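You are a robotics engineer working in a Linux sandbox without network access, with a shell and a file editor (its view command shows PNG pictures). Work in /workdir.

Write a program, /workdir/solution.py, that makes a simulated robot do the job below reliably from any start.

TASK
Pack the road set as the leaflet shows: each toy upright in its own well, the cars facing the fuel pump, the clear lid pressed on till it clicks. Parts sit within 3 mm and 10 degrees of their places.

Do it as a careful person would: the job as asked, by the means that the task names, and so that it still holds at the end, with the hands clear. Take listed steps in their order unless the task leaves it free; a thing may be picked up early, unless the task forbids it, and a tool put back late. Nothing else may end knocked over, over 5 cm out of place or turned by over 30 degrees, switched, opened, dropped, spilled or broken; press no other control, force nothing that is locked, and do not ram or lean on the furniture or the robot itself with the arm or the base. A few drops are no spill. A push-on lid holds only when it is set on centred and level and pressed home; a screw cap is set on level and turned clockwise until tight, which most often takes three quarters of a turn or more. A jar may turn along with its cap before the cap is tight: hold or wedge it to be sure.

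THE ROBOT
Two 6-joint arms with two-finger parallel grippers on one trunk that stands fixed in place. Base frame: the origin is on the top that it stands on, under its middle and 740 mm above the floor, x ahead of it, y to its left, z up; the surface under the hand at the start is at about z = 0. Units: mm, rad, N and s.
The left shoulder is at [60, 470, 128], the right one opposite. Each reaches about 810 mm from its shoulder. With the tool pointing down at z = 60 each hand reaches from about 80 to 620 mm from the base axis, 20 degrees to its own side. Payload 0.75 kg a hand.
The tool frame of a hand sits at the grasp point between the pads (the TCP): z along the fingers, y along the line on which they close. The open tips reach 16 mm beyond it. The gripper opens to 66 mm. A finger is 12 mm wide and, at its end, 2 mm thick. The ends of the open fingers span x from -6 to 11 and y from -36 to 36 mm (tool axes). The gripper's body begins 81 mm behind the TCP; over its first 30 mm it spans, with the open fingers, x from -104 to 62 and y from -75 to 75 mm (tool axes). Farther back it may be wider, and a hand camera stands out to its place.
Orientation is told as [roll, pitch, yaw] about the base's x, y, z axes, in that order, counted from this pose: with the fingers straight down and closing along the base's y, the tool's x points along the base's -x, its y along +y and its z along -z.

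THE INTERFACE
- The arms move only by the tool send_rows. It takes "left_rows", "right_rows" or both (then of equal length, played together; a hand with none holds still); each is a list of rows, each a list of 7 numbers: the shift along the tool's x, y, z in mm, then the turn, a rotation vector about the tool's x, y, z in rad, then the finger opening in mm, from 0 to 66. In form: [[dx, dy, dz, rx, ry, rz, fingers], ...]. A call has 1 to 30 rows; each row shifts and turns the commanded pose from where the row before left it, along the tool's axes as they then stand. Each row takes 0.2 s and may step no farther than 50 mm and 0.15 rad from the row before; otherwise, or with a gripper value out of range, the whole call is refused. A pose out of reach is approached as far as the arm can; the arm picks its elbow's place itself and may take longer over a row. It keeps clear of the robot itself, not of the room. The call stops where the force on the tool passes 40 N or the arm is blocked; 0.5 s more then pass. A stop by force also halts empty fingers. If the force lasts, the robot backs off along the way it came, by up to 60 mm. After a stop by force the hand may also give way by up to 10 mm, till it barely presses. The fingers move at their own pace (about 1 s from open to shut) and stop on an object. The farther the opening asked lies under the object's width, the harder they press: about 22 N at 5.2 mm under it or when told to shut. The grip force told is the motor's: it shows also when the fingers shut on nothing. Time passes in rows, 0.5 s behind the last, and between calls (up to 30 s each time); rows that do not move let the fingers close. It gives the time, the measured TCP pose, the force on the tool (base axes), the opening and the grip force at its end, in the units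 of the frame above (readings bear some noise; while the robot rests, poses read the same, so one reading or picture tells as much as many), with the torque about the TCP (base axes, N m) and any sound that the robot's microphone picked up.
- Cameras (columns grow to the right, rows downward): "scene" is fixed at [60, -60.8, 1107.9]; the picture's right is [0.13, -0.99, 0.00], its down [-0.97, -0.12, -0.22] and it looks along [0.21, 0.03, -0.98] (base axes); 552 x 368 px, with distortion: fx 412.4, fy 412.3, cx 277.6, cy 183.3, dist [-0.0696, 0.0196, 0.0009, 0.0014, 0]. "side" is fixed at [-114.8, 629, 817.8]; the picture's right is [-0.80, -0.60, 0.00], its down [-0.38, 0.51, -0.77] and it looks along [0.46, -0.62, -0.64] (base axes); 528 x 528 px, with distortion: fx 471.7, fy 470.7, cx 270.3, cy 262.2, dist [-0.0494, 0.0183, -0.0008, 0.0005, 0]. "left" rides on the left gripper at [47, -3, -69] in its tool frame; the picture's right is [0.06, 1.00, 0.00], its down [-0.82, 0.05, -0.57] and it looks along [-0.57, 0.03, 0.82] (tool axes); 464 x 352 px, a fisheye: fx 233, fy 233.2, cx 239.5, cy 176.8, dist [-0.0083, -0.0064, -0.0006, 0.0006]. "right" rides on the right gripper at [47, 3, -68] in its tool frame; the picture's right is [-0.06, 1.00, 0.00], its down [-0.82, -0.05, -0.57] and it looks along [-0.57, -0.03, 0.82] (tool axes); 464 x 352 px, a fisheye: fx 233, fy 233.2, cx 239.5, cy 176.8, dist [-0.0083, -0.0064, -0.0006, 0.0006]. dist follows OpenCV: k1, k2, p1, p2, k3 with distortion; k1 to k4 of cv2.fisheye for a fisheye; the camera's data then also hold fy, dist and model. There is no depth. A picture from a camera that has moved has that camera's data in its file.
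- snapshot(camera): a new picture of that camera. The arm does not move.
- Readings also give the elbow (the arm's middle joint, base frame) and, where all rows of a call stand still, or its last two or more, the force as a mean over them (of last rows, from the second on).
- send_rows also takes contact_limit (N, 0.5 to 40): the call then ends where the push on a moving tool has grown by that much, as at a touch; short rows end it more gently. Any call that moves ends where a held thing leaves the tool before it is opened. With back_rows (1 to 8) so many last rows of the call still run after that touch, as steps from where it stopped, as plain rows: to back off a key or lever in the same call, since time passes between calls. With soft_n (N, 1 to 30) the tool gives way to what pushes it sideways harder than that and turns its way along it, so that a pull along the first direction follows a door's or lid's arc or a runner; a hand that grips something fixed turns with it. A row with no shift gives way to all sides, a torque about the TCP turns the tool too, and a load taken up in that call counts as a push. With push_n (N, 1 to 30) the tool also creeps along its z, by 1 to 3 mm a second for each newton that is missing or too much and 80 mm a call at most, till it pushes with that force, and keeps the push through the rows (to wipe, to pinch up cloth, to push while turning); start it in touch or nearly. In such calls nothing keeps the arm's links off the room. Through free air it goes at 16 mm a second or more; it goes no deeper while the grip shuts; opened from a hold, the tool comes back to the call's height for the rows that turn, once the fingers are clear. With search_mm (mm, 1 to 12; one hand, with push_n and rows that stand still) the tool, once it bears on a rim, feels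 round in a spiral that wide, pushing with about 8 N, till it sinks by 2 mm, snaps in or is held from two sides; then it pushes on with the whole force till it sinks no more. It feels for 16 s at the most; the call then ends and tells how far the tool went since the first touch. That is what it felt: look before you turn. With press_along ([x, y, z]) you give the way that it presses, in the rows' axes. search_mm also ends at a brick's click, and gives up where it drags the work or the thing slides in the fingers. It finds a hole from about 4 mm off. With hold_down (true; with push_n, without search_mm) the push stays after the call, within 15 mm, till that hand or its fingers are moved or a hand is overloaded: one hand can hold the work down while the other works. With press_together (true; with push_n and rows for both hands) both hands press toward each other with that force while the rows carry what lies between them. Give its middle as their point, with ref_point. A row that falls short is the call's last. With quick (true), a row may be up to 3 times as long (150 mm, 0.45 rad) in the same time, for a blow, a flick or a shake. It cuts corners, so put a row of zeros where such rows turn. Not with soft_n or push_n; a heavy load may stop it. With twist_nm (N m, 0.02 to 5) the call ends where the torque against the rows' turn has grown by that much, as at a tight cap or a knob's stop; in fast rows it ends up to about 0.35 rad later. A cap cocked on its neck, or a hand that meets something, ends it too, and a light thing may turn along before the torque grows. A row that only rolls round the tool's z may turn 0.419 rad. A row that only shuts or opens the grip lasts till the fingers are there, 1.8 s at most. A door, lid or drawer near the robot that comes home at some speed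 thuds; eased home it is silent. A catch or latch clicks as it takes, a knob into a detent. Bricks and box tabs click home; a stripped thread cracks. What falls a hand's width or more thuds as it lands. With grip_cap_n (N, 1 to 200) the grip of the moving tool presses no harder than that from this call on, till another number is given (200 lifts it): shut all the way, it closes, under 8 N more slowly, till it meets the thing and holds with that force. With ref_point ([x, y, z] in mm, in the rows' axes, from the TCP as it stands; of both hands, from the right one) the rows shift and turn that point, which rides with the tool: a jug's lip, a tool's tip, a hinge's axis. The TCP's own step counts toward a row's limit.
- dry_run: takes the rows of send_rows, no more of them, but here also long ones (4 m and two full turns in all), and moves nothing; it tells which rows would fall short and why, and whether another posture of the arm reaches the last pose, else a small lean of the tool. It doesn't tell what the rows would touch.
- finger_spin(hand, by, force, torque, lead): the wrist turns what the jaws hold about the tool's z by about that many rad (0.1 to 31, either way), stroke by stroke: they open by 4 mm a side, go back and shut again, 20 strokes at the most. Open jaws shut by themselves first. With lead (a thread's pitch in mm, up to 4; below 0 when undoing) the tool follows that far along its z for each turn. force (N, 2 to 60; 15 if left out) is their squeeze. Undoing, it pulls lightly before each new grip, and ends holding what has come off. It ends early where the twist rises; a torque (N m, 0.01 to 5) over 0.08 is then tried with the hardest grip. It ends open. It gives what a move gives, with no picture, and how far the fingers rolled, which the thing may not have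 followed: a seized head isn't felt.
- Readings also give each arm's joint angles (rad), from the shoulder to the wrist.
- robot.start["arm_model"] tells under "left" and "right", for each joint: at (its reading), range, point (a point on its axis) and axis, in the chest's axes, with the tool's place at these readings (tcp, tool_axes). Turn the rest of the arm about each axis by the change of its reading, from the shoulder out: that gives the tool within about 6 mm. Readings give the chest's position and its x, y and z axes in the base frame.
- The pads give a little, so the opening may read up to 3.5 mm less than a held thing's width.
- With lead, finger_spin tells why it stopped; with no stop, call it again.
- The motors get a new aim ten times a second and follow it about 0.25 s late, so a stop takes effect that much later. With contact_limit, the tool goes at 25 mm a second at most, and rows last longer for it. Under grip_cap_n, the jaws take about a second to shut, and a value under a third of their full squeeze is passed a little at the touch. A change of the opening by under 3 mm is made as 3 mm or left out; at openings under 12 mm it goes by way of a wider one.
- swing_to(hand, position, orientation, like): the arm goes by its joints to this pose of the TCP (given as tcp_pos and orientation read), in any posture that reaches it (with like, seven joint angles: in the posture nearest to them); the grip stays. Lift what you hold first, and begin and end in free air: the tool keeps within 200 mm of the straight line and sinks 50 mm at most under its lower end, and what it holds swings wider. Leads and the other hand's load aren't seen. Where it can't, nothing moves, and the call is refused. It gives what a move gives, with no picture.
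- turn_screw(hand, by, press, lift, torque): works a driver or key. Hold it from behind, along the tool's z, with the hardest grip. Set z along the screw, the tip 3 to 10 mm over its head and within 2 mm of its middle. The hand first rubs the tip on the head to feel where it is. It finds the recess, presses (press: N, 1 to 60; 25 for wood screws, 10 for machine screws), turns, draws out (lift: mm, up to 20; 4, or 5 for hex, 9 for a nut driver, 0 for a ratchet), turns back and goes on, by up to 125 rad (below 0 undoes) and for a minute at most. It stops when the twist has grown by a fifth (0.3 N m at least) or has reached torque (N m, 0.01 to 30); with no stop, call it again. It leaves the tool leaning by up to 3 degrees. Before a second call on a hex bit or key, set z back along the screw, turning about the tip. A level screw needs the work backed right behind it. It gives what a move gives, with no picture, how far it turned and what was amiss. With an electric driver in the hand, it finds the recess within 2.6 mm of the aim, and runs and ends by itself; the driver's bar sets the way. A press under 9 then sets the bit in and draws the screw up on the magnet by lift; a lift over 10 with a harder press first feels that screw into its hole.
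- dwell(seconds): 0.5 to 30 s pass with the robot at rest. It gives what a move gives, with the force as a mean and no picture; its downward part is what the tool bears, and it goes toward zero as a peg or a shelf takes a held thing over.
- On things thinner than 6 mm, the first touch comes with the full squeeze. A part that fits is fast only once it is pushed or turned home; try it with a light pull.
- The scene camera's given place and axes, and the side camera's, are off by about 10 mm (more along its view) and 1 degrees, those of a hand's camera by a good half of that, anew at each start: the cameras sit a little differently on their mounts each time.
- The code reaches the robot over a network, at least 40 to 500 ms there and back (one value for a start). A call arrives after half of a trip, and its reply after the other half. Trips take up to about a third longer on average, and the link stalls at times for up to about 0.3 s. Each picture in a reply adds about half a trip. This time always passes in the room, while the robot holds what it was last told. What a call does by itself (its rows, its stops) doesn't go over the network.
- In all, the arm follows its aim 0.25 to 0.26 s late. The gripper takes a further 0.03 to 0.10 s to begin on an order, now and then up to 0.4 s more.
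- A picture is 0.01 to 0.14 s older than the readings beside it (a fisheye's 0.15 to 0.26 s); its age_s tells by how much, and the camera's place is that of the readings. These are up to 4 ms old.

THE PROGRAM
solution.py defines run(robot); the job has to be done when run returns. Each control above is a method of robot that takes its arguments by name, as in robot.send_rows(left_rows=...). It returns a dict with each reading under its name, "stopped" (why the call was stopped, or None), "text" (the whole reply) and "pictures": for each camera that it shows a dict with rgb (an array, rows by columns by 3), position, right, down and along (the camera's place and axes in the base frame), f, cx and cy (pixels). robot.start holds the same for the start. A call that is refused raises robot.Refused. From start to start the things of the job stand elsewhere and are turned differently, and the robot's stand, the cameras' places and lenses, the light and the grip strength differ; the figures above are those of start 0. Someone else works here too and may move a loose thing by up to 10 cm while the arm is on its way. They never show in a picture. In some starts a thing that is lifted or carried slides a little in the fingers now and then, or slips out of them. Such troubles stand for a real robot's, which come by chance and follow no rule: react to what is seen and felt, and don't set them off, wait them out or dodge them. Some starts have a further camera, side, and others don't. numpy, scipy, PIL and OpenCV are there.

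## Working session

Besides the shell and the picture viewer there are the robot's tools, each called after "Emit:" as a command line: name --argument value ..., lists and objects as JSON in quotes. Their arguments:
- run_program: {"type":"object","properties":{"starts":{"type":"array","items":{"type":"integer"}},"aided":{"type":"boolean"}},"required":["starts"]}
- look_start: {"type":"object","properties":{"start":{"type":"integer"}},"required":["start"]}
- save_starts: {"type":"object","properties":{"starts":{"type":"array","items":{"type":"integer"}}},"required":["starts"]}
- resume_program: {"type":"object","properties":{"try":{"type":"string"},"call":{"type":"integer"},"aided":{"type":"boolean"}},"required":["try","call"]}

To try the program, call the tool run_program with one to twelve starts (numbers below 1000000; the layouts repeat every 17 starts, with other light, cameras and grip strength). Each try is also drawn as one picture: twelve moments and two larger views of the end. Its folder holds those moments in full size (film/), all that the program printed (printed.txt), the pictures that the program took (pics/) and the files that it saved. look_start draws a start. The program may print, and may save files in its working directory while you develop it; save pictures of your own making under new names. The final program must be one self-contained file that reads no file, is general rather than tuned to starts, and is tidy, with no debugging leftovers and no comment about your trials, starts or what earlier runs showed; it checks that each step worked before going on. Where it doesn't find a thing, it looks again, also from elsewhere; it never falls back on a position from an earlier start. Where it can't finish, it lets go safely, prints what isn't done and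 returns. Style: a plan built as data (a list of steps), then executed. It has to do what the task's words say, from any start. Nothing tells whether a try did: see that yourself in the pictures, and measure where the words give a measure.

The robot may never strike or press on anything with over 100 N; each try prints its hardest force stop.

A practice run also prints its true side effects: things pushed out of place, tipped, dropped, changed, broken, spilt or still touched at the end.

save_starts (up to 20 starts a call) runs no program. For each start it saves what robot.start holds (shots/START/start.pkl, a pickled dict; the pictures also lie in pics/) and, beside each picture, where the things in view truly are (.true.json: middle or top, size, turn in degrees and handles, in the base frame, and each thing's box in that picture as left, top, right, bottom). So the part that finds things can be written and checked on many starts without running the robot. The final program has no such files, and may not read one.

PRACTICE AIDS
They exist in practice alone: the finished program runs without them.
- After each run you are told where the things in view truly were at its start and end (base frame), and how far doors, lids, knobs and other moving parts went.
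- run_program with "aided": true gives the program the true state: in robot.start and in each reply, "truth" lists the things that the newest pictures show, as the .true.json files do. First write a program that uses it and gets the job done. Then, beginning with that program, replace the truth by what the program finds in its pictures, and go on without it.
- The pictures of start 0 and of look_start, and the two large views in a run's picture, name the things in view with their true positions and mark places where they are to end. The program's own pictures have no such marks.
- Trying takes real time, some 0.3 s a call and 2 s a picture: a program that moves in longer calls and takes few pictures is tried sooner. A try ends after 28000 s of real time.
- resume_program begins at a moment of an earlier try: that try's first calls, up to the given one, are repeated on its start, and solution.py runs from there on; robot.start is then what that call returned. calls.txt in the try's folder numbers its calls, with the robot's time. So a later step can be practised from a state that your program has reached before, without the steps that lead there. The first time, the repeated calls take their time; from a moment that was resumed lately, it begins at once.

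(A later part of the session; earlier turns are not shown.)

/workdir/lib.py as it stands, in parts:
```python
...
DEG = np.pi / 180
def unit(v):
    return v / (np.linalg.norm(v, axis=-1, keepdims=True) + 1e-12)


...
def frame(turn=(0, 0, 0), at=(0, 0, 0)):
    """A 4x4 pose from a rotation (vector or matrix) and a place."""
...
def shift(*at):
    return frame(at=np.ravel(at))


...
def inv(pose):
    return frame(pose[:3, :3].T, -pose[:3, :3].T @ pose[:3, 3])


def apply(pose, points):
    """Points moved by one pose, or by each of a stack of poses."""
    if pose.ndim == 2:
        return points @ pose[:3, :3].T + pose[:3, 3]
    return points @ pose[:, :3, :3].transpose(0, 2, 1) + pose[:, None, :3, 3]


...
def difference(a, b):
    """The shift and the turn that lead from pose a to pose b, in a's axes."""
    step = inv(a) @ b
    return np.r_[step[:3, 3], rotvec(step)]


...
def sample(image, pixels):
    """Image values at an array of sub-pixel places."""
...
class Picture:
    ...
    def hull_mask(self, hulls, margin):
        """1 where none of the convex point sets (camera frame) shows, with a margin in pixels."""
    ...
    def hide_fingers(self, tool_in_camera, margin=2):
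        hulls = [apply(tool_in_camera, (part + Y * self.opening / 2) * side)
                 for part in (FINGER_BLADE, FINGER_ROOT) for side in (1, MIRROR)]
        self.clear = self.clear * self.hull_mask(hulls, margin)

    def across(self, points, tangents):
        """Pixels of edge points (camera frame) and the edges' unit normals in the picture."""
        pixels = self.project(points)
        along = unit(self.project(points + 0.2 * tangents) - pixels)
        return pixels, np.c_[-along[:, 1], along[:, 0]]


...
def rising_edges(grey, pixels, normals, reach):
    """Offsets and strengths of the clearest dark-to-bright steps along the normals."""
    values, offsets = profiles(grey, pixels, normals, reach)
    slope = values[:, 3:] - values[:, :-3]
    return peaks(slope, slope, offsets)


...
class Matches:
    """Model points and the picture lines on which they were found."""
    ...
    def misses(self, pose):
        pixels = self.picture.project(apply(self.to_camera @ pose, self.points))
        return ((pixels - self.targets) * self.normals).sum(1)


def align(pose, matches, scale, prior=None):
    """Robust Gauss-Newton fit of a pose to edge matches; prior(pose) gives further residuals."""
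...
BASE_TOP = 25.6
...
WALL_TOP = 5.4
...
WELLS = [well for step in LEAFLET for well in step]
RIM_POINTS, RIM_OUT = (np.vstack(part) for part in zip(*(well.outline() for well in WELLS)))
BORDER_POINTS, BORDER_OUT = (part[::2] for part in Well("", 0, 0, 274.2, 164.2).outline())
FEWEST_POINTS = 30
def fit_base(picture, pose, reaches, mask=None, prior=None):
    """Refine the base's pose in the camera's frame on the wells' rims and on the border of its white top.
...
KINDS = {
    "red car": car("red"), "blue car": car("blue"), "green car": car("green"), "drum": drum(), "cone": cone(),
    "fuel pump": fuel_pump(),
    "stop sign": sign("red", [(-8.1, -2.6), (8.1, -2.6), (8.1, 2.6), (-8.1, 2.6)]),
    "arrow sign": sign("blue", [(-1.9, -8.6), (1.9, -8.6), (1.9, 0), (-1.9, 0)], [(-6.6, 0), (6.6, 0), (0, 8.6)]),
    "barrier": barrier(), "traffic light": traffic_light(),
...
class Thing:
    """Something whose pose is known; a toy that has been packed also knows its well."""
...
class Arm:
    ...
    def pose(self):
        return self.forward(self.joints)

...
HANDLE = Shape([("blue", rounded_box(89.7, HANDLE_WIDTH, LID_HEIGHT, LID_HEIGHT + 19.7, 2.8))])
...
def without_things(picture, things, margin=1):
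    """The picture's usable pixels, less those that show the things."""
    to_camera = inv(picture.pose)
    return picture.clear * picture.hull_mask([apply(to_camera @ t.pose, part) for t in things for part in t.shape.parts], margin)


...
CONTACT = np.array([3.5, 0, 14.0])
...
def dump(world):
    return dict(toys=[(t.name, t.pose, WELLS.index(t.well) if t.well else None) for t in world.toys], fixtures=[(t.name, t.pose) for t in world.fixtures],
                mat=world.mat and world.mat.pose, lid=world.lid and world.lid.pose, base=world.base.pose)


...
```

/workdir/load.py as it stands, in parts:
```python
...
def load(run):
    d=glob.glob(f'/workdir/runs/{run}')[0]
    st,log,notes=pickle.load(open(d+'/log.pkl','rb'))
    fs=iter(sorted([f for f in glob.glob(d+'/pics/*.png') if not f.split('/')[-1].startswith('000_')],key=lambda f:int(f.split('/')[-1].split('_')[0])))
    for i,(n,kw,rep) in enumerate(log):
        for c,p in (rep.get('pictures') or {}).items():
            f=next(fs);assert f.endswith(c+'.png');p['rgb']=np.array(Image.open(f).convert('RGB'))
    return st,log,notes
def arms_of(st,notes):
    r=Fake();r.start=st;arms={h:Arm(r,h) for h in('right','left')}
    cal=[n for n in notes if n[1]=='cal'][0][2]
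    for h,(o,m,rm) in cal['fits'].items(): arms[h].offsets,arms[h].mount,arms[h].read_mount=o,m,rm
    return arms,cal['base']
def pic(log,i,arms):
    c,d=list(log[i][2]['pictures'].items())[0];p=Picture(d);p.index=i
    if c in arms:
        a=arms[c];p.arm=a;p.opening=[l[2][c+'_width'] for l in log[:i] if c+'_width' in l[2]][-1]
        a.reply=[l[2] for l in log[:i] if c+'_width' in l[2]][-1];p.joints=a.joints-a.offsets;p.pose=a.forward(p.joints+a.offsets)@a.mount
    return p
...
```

View /workdir/v/h.png

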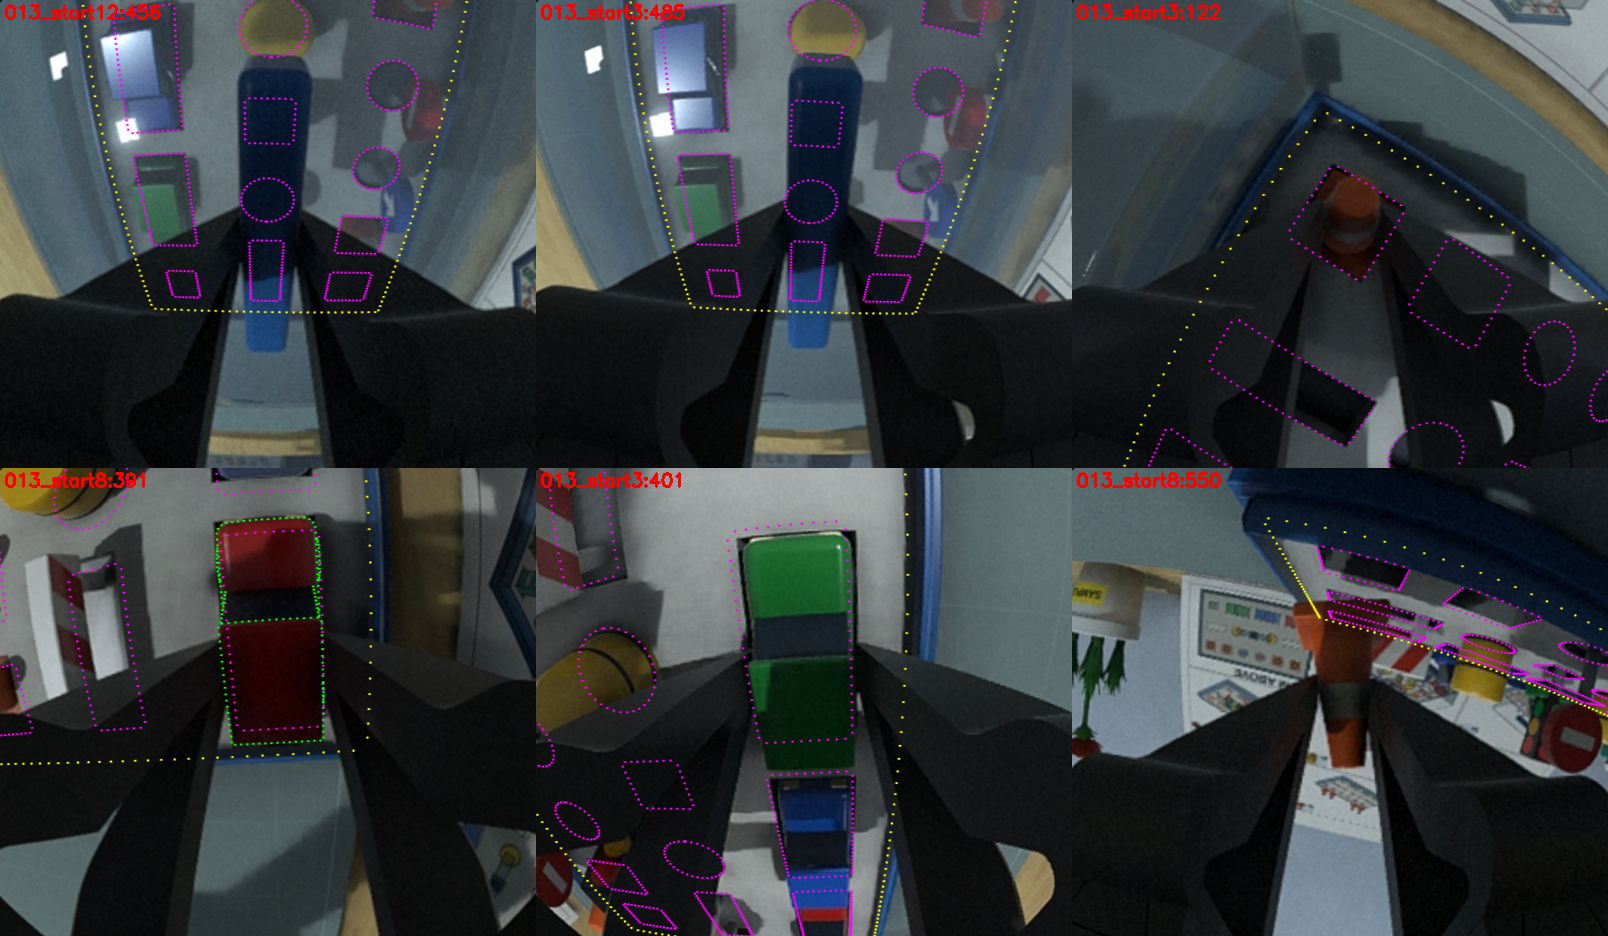

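```bash
cd /workdir && cat > cases.py <<'EOF'
from load import *
NAME={'cone':'traffic cone','barrier':'road barrier','drum':'toy drum'}
def cases(run):
    "close sightings of the base: picture, world pose before, packed wells, held thing (prior pose), truth"
    st,log,notes=load(run);arms,cal=arms_of(st,notes)
    cn=[n for n in notes if n[1]=='cal'][0][2]
    for a,w in zip(arms.values(),cn['white']): a.white=w
    packed=set();lastplan=None;held=None
    for n,(i,t,d) in enumerate(notes):
        if t in('stock','survey'): packed={w for _,_,w in d['world']['toys'] if w is not None};world=d['world']
        if t=='plan': lastplan=d
        if t=='released':
            src=lastplan['tool'][:3,3];base=[x for x in notes[:n] if x[1]=='hover'][-1][2]
            e=base['entry'][-1][:2,3];packed=packed|{int(np.argmin([np.hypot(w.x-e[0],w.y-e[1]) for w in WELLS]))}
        if t=='base' and log[i-1][0]=='snapshot' and not(n+1<len(notes) and notes[n+1][1] in('base',) ) :
            nx=notes[n+1]
            if nx[1]=='track' and nx[2]['views']!=1: continue
            if nx[1]=='track' and notes[n-1][1]!='released': continue
            p=pic(log,i-1,arms);p.white=p.arm.white;p.hide_fingers(inv(p.arm.mount));tool=p.pose@inv(p.arm.mount)
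            h=None
            if nx[1]=='held': h=(nx[2]['name'],nx[2]['was'],nx[2]['lowest'])
            elif nx[1]=='trouble' and 'base is not' in nx[2]['text']:
                prev=[x for x in notes[:n] if x[1] in('held','plan')][-1]
                if prev[1]=='held': h=(prev[2]['name'],tool@inv(prev[2]['tool'])@prev[2]['pose'],-np.inf)
                else: continue
            T=log[i-1][2].get('truth') or []
            yield dict(run=run,i=i,p=p,was=d['was'],old=d['pose'],oldshare=d['share'],cal=cal,packed=set(packed),held=h,truth=T,tool=tool,after=[x for x in notes[n:n+4] if x[0]==i])
def true_base(c):
    b=[t for t in c['truth'] if t['name']=='road set base']
    return frame(Z*b[0]['yaw']*DEG,np.r_[b[0]['centre'][:2],BASE_TOP]) if b else None
if __name__=='__main__':
    import sys
    for run in sys.argv[1:]:
        C=list(cases(run))
        for c in C:
            p=c['p'];p.__dict__.pop('evidence',None);c['arm']=p.arm.name;c['mount']=p.arm.mount;p.arm=None
            p.rgb=p.rgb.astype(np.uint8);p.grey=None;p.clear=p.clear.astype(np.uint8)
        pickle.dump(C,open(f'cases_{run}.pkl','wb'));print(run,len(C),[true_base(c)[:2,3] for c in C[::12] if true_base(c) is not None],C[0]['cal'][:2,3]);print(C[0]['truth'][:2])
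EOF
OMP_NUM_THREADS=1 python cases.py 013_start2 013_start3 013_start8 013_start12
```

```text
013_start2 72 [array([354.,  20.]), array([354.,  20.]), array([354.,  19.]), array([354.,  20.]), array([354.,  20.]), array([354.,  20.])] [354.67  20.63]
[{'name': 'road set base', 'centre': [354.0, 20.0, 20.0], 'size': [290.0, 180.0, 22.0], 'yaw': -90.0, 'tilt': 0, 'foot_top_z': [9.0, 31.0]}, {'name': 'traffic cone', 'centre': [485.0, 36.0, 31.0], 'size': [26.0, 26.0, 44.0], 'yaw': -22.0, 'tilt': 0, 'foot_top_z': [9.0, 53.0]}]
013_start3 75 [array([354.,  20.]), array([353.,  20.]), array([353.,  19.]), array([353.,  19.]), array([353.,  20.]), array([353.,  20.]), array([353.,  20.])] [346.19  19.29]
[{'name': 'road set base', 'centre': [354.0, 20.0, 20.0], 'size': [290.0, 180.0, 22.0], 'yaw': -90.0, 'tilt': 0, 'foot_top_z': [9.0, 31.0]}, {'name': 'traffic cone', 'centre': [473.0, -164.0, 31.0], 'size': [26.0, 26.0, 44.0], 'yaw': -140.0, 'tilt': 0, 'foot_top_z': [9.0, 53.0]}]
013_start8 75 [array([406.,  43.]), array([406.,  43.]), array([406.,  43.]), array([406.,  43.]), array([406.,  43.]), array([406.,  43.]), array([406.,  43.])] [400.86  45.94]
[{'name': 'road set base', 'centre': [406.0, 43.0, 20.0], 'size': [290.0, 180.0, 22.0], 'yaw': 92.0, 'tilt': 0, 'foot_top_z': [9.0, 31.0]}, {'name': 'traffic cone', 'centre': [497.0, -217.0, 31.0], 'size': [26.0, 26.0, 44.0], 'yaw': -22.0, 'tilt': 0, 'foot_top_z': [9.0, 53.0]}]
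013_start12 68 [array([341.,  16.]), array([341.,  16.]), array([341.,  16.]), array([341.,  16.]), array([341.,  16.]), array([341.,  16.])] [341.06  15.09]
[{'name': 'road set base', 'centre': [341.0, 16.0, 20.0], 'size': [290.0, 180.0, 22.0], 'yaw': -90.0, 'tilt': 0, 'foot_top_z': [9.0, 31.0]}, {'name': 'traffic cone', 'centre': [471.0, -73.0, 31.0], 'size': [26.0, 26.0, 44.0], 'yaw': -169.0, 'tilt': 0, 'foot_top_z': [9.0, 53.0]}]
```

```bash
cd /workdir && cat > b14.py <<'EOF'
from cases import *
import sys
def wake(c):
    p=c['p'];p.rgb=p.rgb.astype(np.float32);p.grey=p.rgb.mean(2);p.clear=p.clear.astype(np.float32);return p
def allcases(runs):
    for r in runs:
        for c in pickle.load(open(f'cases_{r}.pkl','rb')):
            wake(c);yield c
def above(picture, things, margin=0):
    to_camera=inv(picture.pose)
    return picture.hull_mask([apply(to_camera,np.maximum(apply(t.pose,part),[-np.inf,-np.inf,BASE_TOP])) for t in things for part in t.shape.parts if apply(t.pose,part)[:,2].max()>BASE_TOP],margin)
P=dict(lo=0.04,span=0.12,firm=1.0,off=1.5,slack=0.6,wlo=3,wspan=10)
def fit2(picture,pose,reaches,mask,prior):
    clear=picture.clear
    behind_wall=((inv(pose)[:3,3]-BORDER_POINTS)*BORDER_OUT).sum(1,keepdims=True)>0
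    if not hasattr(picture,'wh'): picture.wh=np.log(picture.rgb.min(2)+12)
    outlines=[(picture.wh,RIM_POINTS,RIM_OUT,1,P['lo'],P['span']),(picture.warmth,BORDER_POINTS+Z*WALL_TOP*behind_wall,-BORDER_OUT,0.4,P['wlo'],P['wspan'])]
    for reach in reaches:
        matches=[]
        for image,points,to_white,weight,lo,span in outlines:
            pixels,normals=picture.across(apply(pose,points),np.cross(Z,to_white)@pose[:3,:3].T)
            seen=(sample(clear*mask,pixels+P['off']*normals)>0.99)&(sample(clear*mask,pixels+3*normals)>0.99)&(sample(clear,pixels-2*normals)>0.99)
            pixels,normals=pixels[seen],normals[seen]
            offsets,strength=rising_edges(image,pixels,normals,reach)
            matches.append(Matches(picture,np.eye(4),points[seen],pixels+normals*offsets[:,None],normals,weight*np.clip((strength-lo)/span,0,1)))
        in_view=sum(len(f.points) for f in matches)
        if in_view<FEWEST_POINTS: return pose,0,in_view
        pose=align(pose,matches,max(reach/5,0.3),prior)
    good=np.concatenate([(abs(f.misses(pose))<slack)&(f.weights>0.1) for f,slack in zip(matches,(P['slack'],1))])
    fit2.last=matches,good
    return pose,int(good.sum()),in_view
def sight(c,base,old=False):
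    p=c['p'];things=[Thing('',KINDS[WELLS[w].toy],base@WELLS[w].seat) for w in c['packed']]
    if c['held']: things.append(Thing('',KINDS.get(c['held'][0],HANDLE),c['held'][1]))
    expected=inv(p.pose)@base
    if old:
        seen,n,m=fit_base(p,expected,(7,5,3,2,2),without_things(p,things,2),lambda t:difference(expected,t)*[0.02,0.02,0.5,300,300,10])
    else: seen,n,m=fit2(p,expected,(7,5,3,2,2),above(p,things),lambda t:difference(expected,t)*[P['firm'],P['firm'],P.get('fz',1),300,300,150*P['firm']])
    return p.pose@seen,n,m
def spot(c): return apply(c['tool'],CONTACT) if c['held'] else apply(c['tool'],CONTACT)
RUNS=['013_start2','013_start3','013_start8','013_start12']
if __name__=='__main__':
    for a in sys.argv[1:]: k,v=a.split('=');P[k]=float(v)
    rng=np.random.default_rng(0);R=[]
    for c in allcases(RUNS):
        row=dict(run=c['run'][9:],i=c['i'],name=c['held'][0] if c['held'] else '-')
        for old in(True,False)[(len(sys.argv)>1):]:
            at=[];sh=[]
            for k in range(3):
                b=c['cal']@shift(*rng.normal(0,1.5,2)*(k>0),0)
                pose,n,m=sight(c,b,old);at.append(apply(inv(pose),spot(c)));sh.append(n/(m+1))
                if k==0: first=(n,m,at[0]-apply(inv(c['cal']),spot(c)),pose)
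            err=None;tb=true_base(c)
            if c['held'] and c['held'][0]!='lid' and tb is not None and c['held'][2]<0:
                nm=c['held'][0];e=apply(inv(first[3])@c['held'][1],KINDS[nm].centre)
                ts=[apply(inv(tb),np.array(t['centre']))-e for t in c['truth'] if t['name'].endswith(NAME.get(nm,nm))]
                if ts: err=min(ts,key=np.linalg.norm)
            row['old' if old else 'new']=dict(n=first[0],m=first[1],kin=first[2],scatter=np.ptp(np.array(at)[:,:2],axis=0).max(),share=sh,err=err)
        a=rng.uniform(0,6.3);r=rng.uniform(10,50);pose,n,m=sight(c,c['cal']@frame(Z*rng.normal(0,.1),[r*np.cos(a),r*np.sin(a),0]));row['false']=(n,m,np.linalg.norm((apply(inv(pose),spot(c))-at[0])[:2]))
        R.append(row)
    pickle.dump(R,open('b14.pkl','wb'))
    q=[0,2,10,50,90,98,100]
    for k in('old','new'):
        if k not in R[0]: continue
        print(k,'share',np.percentile([r[k]['share'][0] for r in R],q),'inview',np.percentile([r[k]['m'] for r in R],q))
        print('  scatter',np.percentile([r[k]['scatter'] for r in R],q),'kin',np.percentile([np.hypot(*r[k]['kin'][:2]) for r in R],q),'kinz',np.percentile([r[k]['kin'][2] for r in R],q))
        print('  err',np.percentile([np.hypot(*r[k]['err'][:2]) for r in R if r[k]['err'] is not None],q))
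    print('false share',np.percentile([r['false'][0]/(r['false'][1]+1) for r in R if r['false'][2]>3],q))
EOF
time OMP_NUM_THREADS=1 python b14.py
```

```text
old share [0.   0.   0.64 0.92 0.98 0.99 1.  ] inview [ 15.    20.56  56.   154.   300.2  372.1  501.  ]
  scatter [0.   0.   0.   0.04 0.9  3.12 5.41] kin [0.   0.   0.18 0.96 2.34 3.26 3.59] kinz [-3.6  -3.43 -2.42 -0.6   0.07  0.46  1.52]
  err [0.09 0.16 0.3  0.88 1.64 3.95 8.03]
new share [0.52 0.62 0.69 0.83 0.93 0.97 0.99] inview [ 87.    99.34 172.8  252.   395.1  464.   511.  ]
  scatter [0.01 0.02 0.03 0.07 0.22 0.56 7.11] kin [0.03 0.09 0.24 0.98 2.15 2.9  3.31] kinz [-3.47 -3.14 -2.04 -0.42  0.21  0.49  0.95]
  err [0.04 0.13 0.27 0.83 1.49 4.1  8.16]
false share [0.01 0.03 0.05 0.1  0.18 0.34 0.47]
real	0m39.543s
user	0m39.129s
sys	0m0.334s
```

```bash
cd /workdir && cat > b15.py <<'EOF'
import pickle,numpy as np
np.set_printoptions(suppress=True,linewidth=170,precision=2)
R=pickle.load(open('b14.pkl','rb'))
for r in R:
    n=r['new']
    if n['scatter']>.45 or min(n['share'])<.62 or (n['err'] is not None and np.hypot(*n['err'][:2])>2) or (r['false'][2]>3 and r['false'][0]/(r['false'][1]+1)>.3): print(r['run'],r['i'],r['name'],n['n'],n['m'],np.array(n['share']),round(n['scatter'],2),n['kin'],n['err'],r['false'])
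print([ (r['run'],r['i'],r['new']['kin'].round(1)) for r in R if r['name']=='lid'][::3])
EOF
python b15.py; for a in "firm=0.5" "firm=2" "lo=0.08" "slack=0.8" "fz=2"; do echo $a; OMP_NUM_THREADS=1 python b14.py $a; done
```

```text
2 194 traffic light 363 397 [0.91 0.91 0.91] 0.08 [-0.04  0.53 -0.52] [ 0.1  -0.59 -2.32] (157, 419, np.float64(44.22409088692588))
2 254 drum 269 313 [0.86 0.85 0.87] 0.06 [-0.44  0.33 -0.2 ] [-7.78  0.91 -4.5 ] (16, 331, np.float64(28.471745094188655))
2 261 drum 272 302 [0.9  0.86 0.91] 0.05 [-0.53 -0.07 -0.25] [-8.05  1.34 -4.54] (36, 354, np.float64(27.005433273931615))
3 84 cone 114 118 [0.96 0.96 0.96] 0.08 [ 0.67 -0.19 -0.52] [ 2.59 -1.07 -3.13] (15, 120, np.float64(13.319238561666703))
3 91 cone 103 111 [0.92 0.92 0.92] 0.06 [ 0.42  0.34 -1.13] [ 2.7  -1.41 -3.38] (11, 143, np.float64(54.51801804611267))
3 122 cone 64 110 [0.58 0.57 0.53] 0.11 [-0.39 -0.07 -0.44] [ 0.6  -1.29 -0.69] (9, 92, np.float64(27.93270075390466))
3 230 stop sign 244 263 [0.92 0.92 0.92] 0.03 [-0.23  1.21 -0.33] None (97, 259, np.float64(46.578110052856516))
3 267 barrier 142 148 [0.95 0.95 0.52] 3.66 [-0.05  1.28 -0.89] None (30, 185, np.float64(15.184759052025804))
3 350 drum 235 251 [0.93 0.92 0.28] 7.11 [0.42 1.87 0.12] None (28, 212, np.float64(21.48938865802889))
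3 366 red car 195 330 [0.59 0.56 0.58] 0.24 [-1.39  0.57 -0.64] [ 1.16  0.16 -0.89] (27, 305, np.float64(40.66405728594198))
3 368 red car 189 360 [0.52 0.53 0.51] 0.33 [-0.5   0.   -0.28] None (29, 315, np.float64(47.35468537149307))
3 442 fuel pump 188 243 [0.77 0.75 0.74] 0.19 [ 1.1   2.16 -1.14] [3.21 0.67 0.22] (34, 299, np.float64(56.12657587610822))
3 445 fuel pump 169 216 [0.78 0.76 0.83] 0.05 [ 0.93  2.95 -0.34] None (63, 187, np.float64(22.420253264591654))
3 637 lid 226 256 [0.88 0.79 0.88] 0.05 [-1.02  1.23 -0.57] None (103, 216, np.float64(14.754815776937791))
8 65 - 287 312 [0.92 0.85 0.83] 1.1 [ 1.41 -1.8  -0.03] None (50, 301, np.float64(10.574879049807956))
8 82 - 120 174 [0.69 0.66 0.62] 0.05 [-1.43  1.51 -1.61] None (10, 53, np.float64(42.115169185253094))
8 96 cone 197 217 [0.9  0.24 0.9 ] 3.81 [-1.5   1.32 -1.86] None (20, 220, np.float64(48.97513631057346))
8 356 green car 163 189 [0.86 0.85 0.85] 0.03 [ 1.57  1.05 -2.4 ] [-2.15  0.77  1.81] (14, 175, np.float64(8.212217474947145))
8 378 - 285 431 [0.66 0.65 0.58] 0.21 [ 2.93  1.36 -3.24] None (52, 361, np.float64(34.30309986114427))
8 396 red car 68 105 [0.64 0.61 0.63] 0.27 [-0.4   0.21 -0.96] [ 0.04  0.54 -0.95] (2, 87, np.float64(16.46981418276186))
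8 398 red car 67 100 [0.66 0.66 0.59] 0.18 [-1.24  0.07 -1.18] None (11, 133, np.float64(28.760013879991828))
8 403 red car 71 106 [0.66 0.66 0.72] 0.61 [-0.79 -0.12 -0.63] [-0.16  0.58 -0.81] (8, 134, np.float64(44.17086575928321))
8 590 cone 125 218 [0.57 0.57 0.57] 0.02 [ 2.02  2.13 -2.79] [-0.38  0.3  -6.03] (20, 130, np.float64(40.96492989686823))
12 65 - 312 499 [0.62 0.62 0.65] 1.54 [ 0.25 -0.56  0.95] None (145, 531, np.float64(28.73954699219503))
12 389 - 272 392 [0.69 0.71 0.68] 0.36 [ 0.16 -0.28  0.12] None (137, 312, np.float64(45.11080041369657))
12 418 fuel pump 108 177 [0.61 0.59 0.56] 0.54 [ 0.52 -0.31 -0.21] None (20, 144, np.float64(52.51205686961928))
12 422 - 119 200 [0.59 0.61 0.58] 0.24 [ 0.07  0.66 -1.1 ] None (52, 246, np.float64(28.13071732227525))
12 454 lid 200 238 [0.84 0.83 0.82] 0.07 [-0.03 -0.51  0.19] None (84, 259, np.float64(11.358994855422464))
12 555 lid 199 240 [0.83 0.83 0.78] 0.15 [-0.09 -0.61  0.42] None (96, 254, np.float64(21.91961453473843))
12 598 lid 208 245 [0.85 0.85 0.81] 0.15 [ 0.22 -0.51  0.15] None (98, 258, np.float64(44.81025740028324))
[('2', 393, array([-0.9, -0.3, -0.2])), ('2', 416, array([-1.1, -0.4, -0.2])), ('2', 422, array([-1.1, -0.2, -0.1])), ('2', 446, array([-0.9, -0.4, -0.1])), ('2', 452, array([-1. , -0.4, -0.3])), ('2', 459, array([-1. , -0.1, -0.2])), ('2', 465, array([-1. , -0.3, -0.4])), ('3', 485, array([-1. ,  1.1, -0.6])), ('3', 594, array([-0.8,  1.2, -0.8])), ('3', 618, array([-1.2,  1.2, -0.6])), ('3', 658, array([-1.1,  1.3, -0.7])), ('12', 456, array([-0.5, -0.6,  0.4])), ('12', 496, array([ 0.2, -0.3,  0.1])), ('12', 536, array([-0.5, -0.7,  0.4])), ('12', 576, array([-0.1, -0.4,  0.2])), ('12', 600, array([-0.3, -0.4,  0.2]))]
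firm=0.5
new share [0.52 0.61 0.69 0.83 0.93 0.97 0.99] inview [ 87.    99.34 172.8  252.   395.1  464.   511.  ]
  scatter [0.   0.   0.01 0.02 0.11 0.33 5.15] kin [0.05 0.09 0.25 1.   2.18 2.9  3.32] kinz [-3.5  -3.14 -2.07 -0.41  0.21  0.52  0.93]
  err [0.05 0.14 0.29 0.81 1.47 4.07 8.16]
false share [0.   0.04 0.06 0.11 0.21 0.38 0.45]
firm=2
new share [0.49 0.59 0.66 0.82 0.93 0.97 0.99] inview [ 86.   97.  172.8 254.  394.  464.  511. ]
  scatter [0.03 0.05 0.09 0.26 0.98 2.99 7.08] kin [0.02 0.08 0.23 0.9  2.02 2.75 3.12] kinz [-3.47 -3.14 -1.95 -0.44  0.19  0.46  1.12]
  err [0.03 0.11 0.28 0.81 1.56 4.22 8.18]
false share [0.01 0.02 0.04 0.08 0.13 0.22 0.3 ]
lo=0.08
new share [0.52 0.61 0.68 0.82 0.93 0.97 0.99] inview [ 87.    99.34 172.8  252.   395.1  464.   511.  ]
  scatter [0.   0.01 0.02 0.06 0.22 1.26 7.03] kin [0.03 0.09 0.24 0.97 2.15 2.9  3.31] kinz [-3.49 -3.14 -2.02 -0.43  0.21  0.46  0.95]
  err [0.04 0.13 0.27 0.83 1.49 4.1  8.16]
false share [0.01 0.02 0.03 0.08 0.16 0.32 0.42]
slack=0.8
new share [0.59 0.69 0.74 0.88 0.96 0.98 0.99] inview [ 87.    99.34 172.8  252.   395.1  464.   511.  ]
  scatter [0.01 0.01 0.02 0.06 0.21 1.26 6.4 ] kin [0.03 0.09 0.24 0.98 2.15 2.9  3.31] kinz [-3.47 -3.14 -2.04 -0.42  0.21  0.49  0.95]
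  err [0.04 0.13 0.27 0.83 1.49 4.1  8.16]
false share [0.   0.04 0.06 0.11 0.21 0.35 0.46]
fz=2
new share [0.34 0.52 0.64 0.81 0.93 0.97 0.99] inview [ 85.   97.  172.8 252.5 394.2 463.  511. ]
  scatter [0.01 0.01 0.02 0.06 0.21 0.83 6.23] kin [0.05 0.09 0.24 0.99 2.16 2.81 3.45] kinz [-2.82 -2.13 -1.66 -0.35  0.15  0.36  0.6 ]
  err [0.09 0.1  0.27 0.83 1.56 3.99 8.16]
false share [0.   0.03 0.05 0.09 0.17 0.31 0.42]
```

```bash
cd /workdir && cat > c14.py <<'EOF'
from cases import *
import sys
np.set_printoptions(suppress=True,linewidth=250,formatter={'float':lambda x:f'{x:5.1f}'})
# entries: lead direction, truth at hover and after the entry (along, across, z)
for run in sorted(glob.glob('runs/'+sys.argv[1])):
    st,log,notes=pickle.load(open(run+'/log.pkl','rb'));print(run)
    def truth(i,name,near):
        T=log[i-1][2].get('truth') or [];tb=true_base(dict(truth=T))
        c=[t for t in T if t['name'].endswith(NAME.get(name,name))]
        if tb is None or not c: return np.full(3,np.nan),-1
        t=min(c,key=lambda t:np.linalg.norm(apply(inv(tb),np.array(t['centre']))-near));return apply(inv(tb),np.array(t['centre']))-near,t['tilt']
    for i,t,d in notes:
        if t=='plan': name=d['name'];ro=round(-np.arcsin(d['tool'][2,0])/DEG);arm=d['arm'][0];k=KINDS.get(name)
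        if t=='hover':
            e=d['entry'];way=unit((e[8]-e[-1])[:3,3]*[1,1,0]);A=np.array([way,np.cross(Z,way),Z]);h=truth(i,name,apply(shift(4*Z)@e[0],k.centre));tilt=np.linalg.norm(d['tilt'])/DEG;base=d['base']
        if t=='down': lag=A@base[:3,:3].T@d['lag']
        if t=='seat':
            s=truth(i,name,apply(shift(-3.5*Z)@e[-1],k.centre)+Z*2*('car' in name));bad=d['off'][2]>7
            if bad or '-v' in sys.argv: print(f"{i:3} {name[:8]:8} {arm} ro{ro:3} tilt {tilt:2.0f} hover true",A@h[0],f"{h[1]:2}",'| after',A@s[0],f"{s[1]:2}",'est',A@d['off'][:3],'lag',lag,'RIM' if bad else '')
EOF
OMP_NUM_THREADS=1 python c14.py '013*' -v
```

```text
runs/013_start12
 78 cone     l ro-38 tilt 17 hover true [  1.8  -1.4  -1.8] 17 | after [  0.7   0.7   4.4]  1 est [  0.6   1.1   5.7] lag [  0.8   0.9   2.0] 
 96 cone     r ro 23 tilt 17 hover true [  0.4  -1.4  -2.8] 17 | after [  0.0   1.4   0.4]  4 est [ -1.2  -0.3   3.2] lag [ -0.8   0.1  -0.5] 
113 cone     r ro -8 tilt 17 hover true [ -1.0  -0.0  -2.8] 18 | after [  0.0   0.0   1.4]  2 est [  0.6  -0.5   2.6] lag [  0.1   0.5  -0.9] 
158 cone     r ro  0 tilt 17 hover true [ -1.7  -0.7  -1.8] 17 | after [ -0.7   0.7   0.4]  2 est [  0.7   0.3   2.9] lag [  0.5   0.6  -0.9] 
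176 stop sig r ro-22 tilt 17 hover true [  1.3   1.0  -2.9] 17 | after [  1.0   1.0   2.9]  1 est [  1.1   0.4   4.1] lag [  0.6   0.5   0.3] 
192 arrow si r ro 15 tilt 17 hover true [  0.3  -3.0  -6.9] 14 | after [  0.0   1.0  -0.1]  1 est [ -0.2   1.1   2.3] lag [ -0.2   0.8  -1.5] 
209 barrier  r ro-30 tilt 18 hover true [  2.4  -0.9  -4.8] 18 | after [ -1.4   0.0   5.4]  1 est [  8.7  -8.7   8.8] lag [ -0.6   0.4   2.4] RIM
240 barrier  r ro-30 tilt 18 hover true [  1.0  -0.9  -2.8] 19 | after [ -1.4   0.0   4.4]  1 est [ -0.1  -0.2   5.2] lag [ -0.7   0.3   1.3] 
257 traffic  r ro -8 tilt 21 hover true [  1.1  -1.4  -3.0] 20 | after [  0.7   0.7   1.9]  2 est [  0.9  -0.1   2.8] lag [  0.1   1.0  -0.6] 
274 barrier  r ro  0 tilt 18 hover true [  0.3  -2.6  -2.8] 19 | after [  0.7   0.7   3.4]  1 est [ -0.4   0.7   4.0] lag [ -0.6   0.4   0.1] 
290 drum     r ro-15 tilt 15 hover true [ -1.3   2.0  -6.0] 15 | after [  0.0  -1.0   9.4]  7 est [ -0.0  -0.9   9.8] lag [  0.5  -0.3   6.2] RIM
297 drum     r ro-15 tilt 15 hover true [  1.1  -0.7  -3.0] 12 | after [  0.7  -2.1   9.4]  6 est [  1.0  -1.1   9.8] lag [  1.0  -1.2   6.3] RIM
304 drum     r ro-15 tilt 15 hover true [  2.7   1.0  -0.0] 15 | after [  2.0   4.0   9.4]  8 est [  1.2   4.0   9.3] lag [  0.8   2.7   5.9] RIM
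335 drum     r ro-15 tilt 15 hover true [ -2.3   2.0  -2.0] 15 | after [  0.0   1.0   3.4]  5 est [  0.3   1.2   4.1] lag [  0.3   0.9   0.5] 
352 drum     r ro-45 tilt 15 hover true [ -0.3  -1.0  -5.0] 15 | after [  1.0  -1.0   2.4]  1 est [ -0.3  -0.9   4.5] lag [  0.5  -1.1   1.1] 
368 red car  r ro-22 tilt 17 hover true [ -0.2   1.0  -3.6] 17 | after [  0.7   2.1  -0.1]  1 est [  0.1   0.2  -0.8] lag [  0.2   0.6  -2.2] 
385 blue car r ro -8 tilt 17 hover true [ -0.2  -1.8  -3.6] 17 | after [  2.1  -2.1   5.9]  2 est [  1.3  -0.9   4.5] lag [  1.0  -0.7   3.7] 
402 green ca r ro  0 tilt 17 hover true [ -0.2  -1.0  -4.6] 17 | after [  1.4   0.0   3.9]  3 est [  0.4  -0.2   2.5] lag [  0.2  -0.3   1.8] 
418 fuel pum r ro 52 tilt 22 hover true [ -2.0   2.8  -5.0] 21 | after [ -0.7   0.7   0.9]  2 est [ -0.7   0.3   2.2] lag [  0.8  -1.5  -1.8] 
runs/013_start2
 78 cone     l ro-15 tilt 17 hover true [  0.4  -1.4  -2.8] 17 | after [ -0.7   0.7   2.4]  1 est [  1.1   0.6   4.0] lag [  0.4   0.8   0.2] 
 95 cone     r ro-30 tilt 17 hover true [  1.8  -1.4  -1.8] 18 | after [  1.4   0.0   1.4]  1 est [  0.9   0.1   2.6] lag [  0.9   0.2  -0.5] 
112 cone     r ro  0 tilt 17 hover true [  0.4  -1.4  -2.8] 18 | after [  0.7  -0.7   0.4]  1 est [  1.7   0.1   2.5] lag [  0.6  -0.8  -0.9] 
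129 cone     r ro-15 tilt 17 hover true [  1.8  -0.0  -1.8] 17 | after [  0.7  -0.7   4.4]  1 est [ -0.6   0.1   4.4] lag [  0.4  -0.5   1.4] 
145 stop sig r ro-22 tilt 17 hover true [  0.5   0.7  -1.9] 17 | after [  0.0   0.0   0.9]  0 est [  0.3  -0.5   1.8] lag [ -0.3  -0.7  -1.6] 
163 arrow si r ro-22 tilt 17 hover true [  0.3  -1.0  -3.9] 17 | after [  1.0  -1.0   3.9]  0 est [  0.6  -0.5   4.1] lag [  0.8  -0.5   0.6] 
180 barrier  r ro-30 tilt 18 hover true [  2.4  -3.3  -2.8] 18 | after [  0.0  -1.4   2.4]  1 est [  0.4  -0.4   2.6] lag [  0.5  -0.5  -0.2] 
197 traffic  r ro -8 tilt 21 hover true [ -0.4   0.0  -5.0] 21 | after [  0.0   0.0   2.9]  0 est [  1.0  -0.2   4.2] lag [  0.7   0.2   0.8] 
214 barrier  r ro  0 tilt 18 hover true [  0.3  -2.6  -2.8] 18 | after [ -0.7  -0.7   0.4]  1 est [  0.4  -0.7   2.0] lag [ -0.2  -1.3  -1.0] 
231 drum     r ro-15 tilt 15 hover true [  2.7  -3.0  -3.0] 15 | after [  1.0   1.0   2.4]  6 est [  1.1   2.6   2.9] lag [  0.6   1.9  -0.1] 
249 drum     r ro -8 tilt 15 hover true [  3.2  -0.0  -3.0] 14 | after [  0.7  -0.7   3.4]  1 est [-10.1  11.4  12.5] lag [  1.1   0.3  -0.1] RIM
256 drum     r ro -8 tilt 15 hover true [  7.7   0.0  -6.0] 19 | after [ 10.0  -3.0  11.4] 33 est [  1.6  -2.1  14.1] lag [  1.6  -2.6  10.0] RIM
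263 drum     r ro -8 tilt 15 hover true [  6.0  -5.7  -7.0] 25 | after [  4.9  -7.8  11.4] 33 est [ -0.5  -2.9  14.7] lag [  0.0  -2.9  10.6] RIM
301 drum     r ro-38 tilt 15 hover true [  1.7   3.0  -4.0] 15 | after [  1.0  -1.0   7.4]  0 est [  1.6  -1.4   6.7] lag [  1.6  -1.5   2.9] 
317 red car  r ro-22 tilt 17 hover true [ -1.6  -1.8  -7.6] 17 | after [ -0.7   0.7   0.9]  1 est [  0.4   0.8   0.2] lag [  0.0   1.0  -0.5] 
335 blue car r ro -8 tilt 17 hover true [  2.6   1.0  -4.6] 18 | after [  2.8  -1.4   5.9]  3 est [  2.1  -2.1   5.3] lag [  1.8  -1.2   4.4] 
351 green ca r ro  0 tilt 17 hover true [ -2.3  -1.1  -7.6] 18 | after [ -0.7   2.1   4.9]  1 est [ -0.1   1.4   4.3] lag [ -0.1   1.2   3.2] 
368 fuel pum r ro  0 tilt 22 hover true [ -2.7  -0.7  -9.0] 21 | after [  0.0   1.4  -0.1]  1 est [ -0.9  -0.8   3.2] lag [  0.0   0.8  -1.5] 
runs/013_start3
 79 cone     r ro 38 tilt 17 hover true [ -3.8  -1.4  -4.8] 16 | after [  0.0   1.4   0.4]  1 est [ -0.7   4.8   2.4] lag [  0.5   1.4  -1.9] 
 86 cone     r ro 38 tilt 17 hover true [  1.8   0.0  -3.8] 14 | after [  0.7  -0.7   0.4]  2 est [ -4.0  -1.5   3.0] lag [  0.4  -0.8  -1.8] 
 93 cone     r ro 38 tilt 10 hover true [  2.8   2.1  -4.5]  8 | after [  1.4  -1.4   0.4]  2 est [ -3.9  -1.8   3.1] lag [  0.1  -0.8  -2.3] 
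149 cone     l ro  0 tilt 17 hover true [  3.3   2.8   0.2] 17 | after [  0.0   0.0   2.4]  0 est [ -1.4  -1.2   2.9] lag [ -0.7  -0.5  -0.9] 
166 cone     r ro-30 tilt 17 hover true [ -2.4  -0.0  -4.8] 18 | after [  2.1   2.1  10.4]  0 est [  2.3   2.2  12.3] lag [  2.9   1.8   7.7] RIM
173 cone     r ro-30 tilt 17 hover true [ -0.3   0.7  -1.8] 17 | after [  0.0   1.4   0.4]  1 est [ -0.2   0.6   1.8] lag [  0.2   1.3  -1.8] 
189 cone     r ro  0 tilt 17 hover true [ -2.4  -2.8  -1.8] 18 | after [ -0.7  -0.7   1.4]  1 est [  1.1   1.0   2.9] lag [  1.3   0.5  -0.6] 
206 cone     r ro  0 tilt 17 hover true [ -1.0  -1.4  -3.8] 17 | after [ -0.7  -0.7   2.4]  2 est [  0.5  -1.8   4.2] lag [ -0.1  -1.0   0.0] 
223 stop sig r ro-22 tilt 17 hover true [ -1.7  -2.0  -1.9] 17 | after [  0.0   2.0  10.9]  1 est [ -0.6   2.8  10.8] lag [  0.0   2.6   7.3] RIM
230 stop sig r ro-22 tilt 17 hover true [  1.9  -0.7  -1.9] 16 | after [ -0.7  -0.7   1.9]  1 est [ -0.7  -0.8   2.7] lag [ -0.5  -0.3  -0.6] 
248 arrow si r ro -8 tilt 17 hover true [  0.5  -3.5  -1.9] 17 | after [ -0.7  -0.7   0.9]  0 est [ -0.3  -0.7   2.0] lag [ -0.5  -0.4  -1.4] 
267 barrier  r ro-30 tilt 18 hover true [  0.3  -1.2  -4.8] 19 | after [ -0.7  -0.7   4.4]  0 est [ -0.6  -0.2   4.8] lag [ -0.8  -0.1   1.3] 
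286 traffic  r ro-30 tilt 21 hover true [ -1.1   2.1  -4.0] 21 | after [  0.0   1.4   3.9]  0 est [ -0.1   1.2   4.4] lag [  0.2   1.0   1.1] 
303 barrier  r ro  0 tilt 18 hover true [ -0.4  -1.9  -2.8] 18 | after [  0.0   0.0   1.4]  1 est [ -0.3  -0.1   2.0] lag [  0.1  -0.1  -1.6] 
319 drum     r ro-38 tilt 15 hover true [  1.7   4.0  -4.0] 15 | after [  1.0  -1.0   3.4]  0 est [  1.1  -1.6   3.9] lag [  0.9  -1.1   0.7] 
350 drum     r ro-38 tilt 15 hover true [  1.7   1.0  -5.0] 14 | after [  0.0   0.0   1.4]  3 est [  1.3  -0.4   2.1] lag [  1.5  -0.1  -0.6] 
368 red car  l ro 15 tilt 17 hover true [ -0.9   3.1  -1.6] 16 | after [  0.0  -1.4   4.9]  2 est [  0.5  -2.4   4.2] lag [  0.1  -1.8   2.2] 
384 blue car l ro  0 tilt 17 hover true [  1.2  -1.8  -2.6] 17 | after [  0.7   0.7   3.9]  2 est [  0.4   1.2   2.5] lag [ -0.1   1.5   2.0] 
429 green ca r ro  0 tilt 17 hover true [  1.9   2.5  -2.6] 18 | after [  0.7  -0.7  -0.1]  2 est [ -0.8  -0.6  -0.4] lag [ -0.5  -1.3  -1.6] 
445 fuel pum r ro-45 tilt 22 hover true [  3.0  -0.7  -4.0] 23 | after [  0.0   4.2  10.9]  1 est [ -0.1   6.7   9.4] lag [ -0.5   4.5   5.8] RIM
453 fuel pum r ro-45 tilt 22 hover true [  0.1   0.7  -0.0] 21 | after [  0.0   0.0   4.9]  1 est [  1.9  -0.7   4.3] lag [  1.5   1.3   2.0] 
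runs/013_start8
 78 cone     r ro-38 tilt 17 hover true [  3.0  -3.3  -3.8] 17 | after [ -0.2  -1.6   2.4]  0 est [ -1.0  -0.1   4.0] lag [ -0.4  -0.2  -0.1] 
 96 cone     r ro-30 tilt 17 hover true [ -0.1  -2.2  -4.8] 17 | after [ -0.5  -0.6   3.4]  1 est [ -0.6   0.4   4.6] lag [ -0.1   0.1   0.8] 
113 cone     r ro  0 tilt 17 hover true [  0.1   1.8  -2.8] 18 | after [ -0.3   0.6   2.4]  0 est [  1.4  -0.8   3.3] lag [  0.2  -0.5   0.8] 
129 cone     r ro  0 tilt 17 hover true [ -0.8   2.8  -0.8] 18 | after [ -0.6   0.9   1.4]  1 est [  1.1  -1.1   3.0] lag [  0.1  -0.7  -0.2] 
146 arrow si r ro-22 tilt 17 hover true [ -1.7  -2.5  -4.9] 17 | after [ -0.8   3.8  10.9]  1 est [ -0.7   4.4  12.7] lag [ -0.4   4.0   9.5] RIM
153 arrow si r ro-22 tilt 17 hover true [  3.2   1.4  -3.9] 16 | after [ -0.8   0.5   2.9]  0 est [ -0.4   0.2   4.4] lag [ -0.4   0.1   0.7] 
171 stop sig r ro -8 tilt 17 hover true [ -0.6   0.9   0.1] 17 | after [  1.1  -0.8   3.9]  1 est [  0.5  -0.6   3.8] lag [  0.4   0.4   0.5] 
190 barrier  l ro-30 tilt 18 hover true [  2.2  -2.9  -2.8] 17 | after [  1.2   2.4  10.4]  0 est [  0.9   2.4   9.3] lag [  0.1   2.3   6.4] RIM
198 barrier  l ro-30 tilt 18 hover true [  2.0   0.9  -2.8] 18 | after [  3.2   0.8  10.4]  0 est [  2.9   0.1   9.6] lag [  3.2   0.4   6.8] RIM
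205 barrier  l ro-30 tilt 11 hover true [ -0.8   0.6  -1.5] 11 | after [  1.1  -0.4   4.4]  0 est [  1.5  -0.4   3.7] lag [  0.9  -0.3   0.9] 
223 traffic  r ro-22 tilt 21 hover true [  1.8   1.7  -4.0] 20 | after [ -1.4   0.0   1.9]  1 est [ -1.1   0.2   1.3] lag [ -2.0   0.2   1.0] 
240 barrier  r ro  0 tilt 18 hover true [ -0.2   0.5  -1.8] 18 | after [  0.3  -0.3   1.4]  0 est [  0.2  -0.0   2.9] lag [ -0.5  -0.2   0.4] 
256 drum     r ro-30 tilt  9 hover true [ -2.0  -2.5  -3.3]  9 | after [  1.1   4.5  10.4]  1 est [  1.1   5.2  11.1] lag [  0.9   4.8   8.0] RIM
263 drum     r ro-30 tilt  9 hover true [ -0.1   0.2   1.7]  9 | after [ -0.4  -0.4   0.4]  0 est [ -1.0  -0.3   0.8] lag [ -0.9  -0.3  -2.2] 
279 drum     r ro-15 tilt 15 hover true [  3.2  -2.3  -1.0] 15 | after [ -0.4   1.0   0.4]  0 est [ -0.3   0.8   0.3] lag [ -0.5   0.8  -1.8] 
310 fuel pum l ro  0 tilt 22 hover true [  6.6   2.4  -5.0] 21 | after [ -2.2  -4.7  10.9]  0 est [ -1.2  -5.2  10.8] lag [ -0.6  -3.7   6.5] RIM
318 fuel pum l ro  0 tilt 22 hover true [  2.2  -1.7  -4.0] 22 | after [ -0.0  -1.2   4.9]  0 est [  0.0  -1.2   5.9] lag [  0.9  -0.3   2.0] 
351 green ca l ro  0 tilt 17 hover true [ -1.1  -0.3  -2.6] 17 | after [ -1.6   5.2  10.9]  1 est [ -0.3   3.5   8.6] lag [ -1.4   4.5   8.2] RIM
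358 green ca l ro  0 tilt 17 hover true [  4.2   2.6  -0.6] 17 | after [  1.7   2.4   5.9]  3 est [  1.8   1.6   4.3] lag [  1.3   1.5   3.1] 
374 blue car l ro-15 tilt 10 hover true [ -1.3   0.2  -3.7] 10 | after [  1.3   1.4   5.9]  0 est [  1.3   0.9   6.0] lag [  1.4   1.1   5.1] 
391 red car  r ro -8 tilt 17 hover true [  2.1   2.0  -4.6] 17 | after [  1.0   1.8   6.9]  2 est [ -1.5  -2.1   8.9] lag [ -1.1  -2.0   7.8] RIM
398 red car  r ro -8 tilt 17 hover true [ -1.8   3.3  -2.6] 17 | after [ -1.8   1.0   6.9]  2 est [  2.0  -0.5   8.6] lag [  1.7  -0.3   7.2] RIM
405 red car  r ro -8 tilt 10 hover true [  2.7   3.3  -3.7] 11 | after [  0.3   2.5   6.9]  2 est [ -1.3  -2.0   7.9] lag [ -1.2  -1.7   6.6] RIM
433 red car  r ro -8 tilt 17 hover true [  4.2   2.6  -1.6] 17 | after [  1.0   0.4   0.9]  2 est [  1.9   0.3   0.6] lag [ -0.2  -2.3   0.9] 
481 traffic  l ro -8 tilt 21 hover true [  0.3  -1.1  -4.0] 21 | after [  0.0   0.0   0.9]  1 est [  0.1   0.6   2.0] lag [ -0.7   0.9  -0.1] 
592 cone     l ro-15 tilt 17 hover true [ -3.1   1.8 -10.8] 20 | after [ -3.0  -2.9  10.4]  4 est [ -3.5  -3.6  17.5] lag [ -2.8  -2.6  12.4] RIM
599 cone     l ro-15 tilt 17 hover true [ -4.1  -1.5  -7.8] 16 | after [ -4.4   1.6  10.4]  1 est [ -4.1   1.5  17.0] lag [ -4.4   1.5  12.9] RIM
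606 cone     l ro-15 tilt 10 hover true [  2.0  -1.8 -10.5] 12 | after [ -4.4  -2.9  10.4]  1 est [ -4.1  -2.9  16.5] lag [ -3.5  -2.4  12.0] RIM
```

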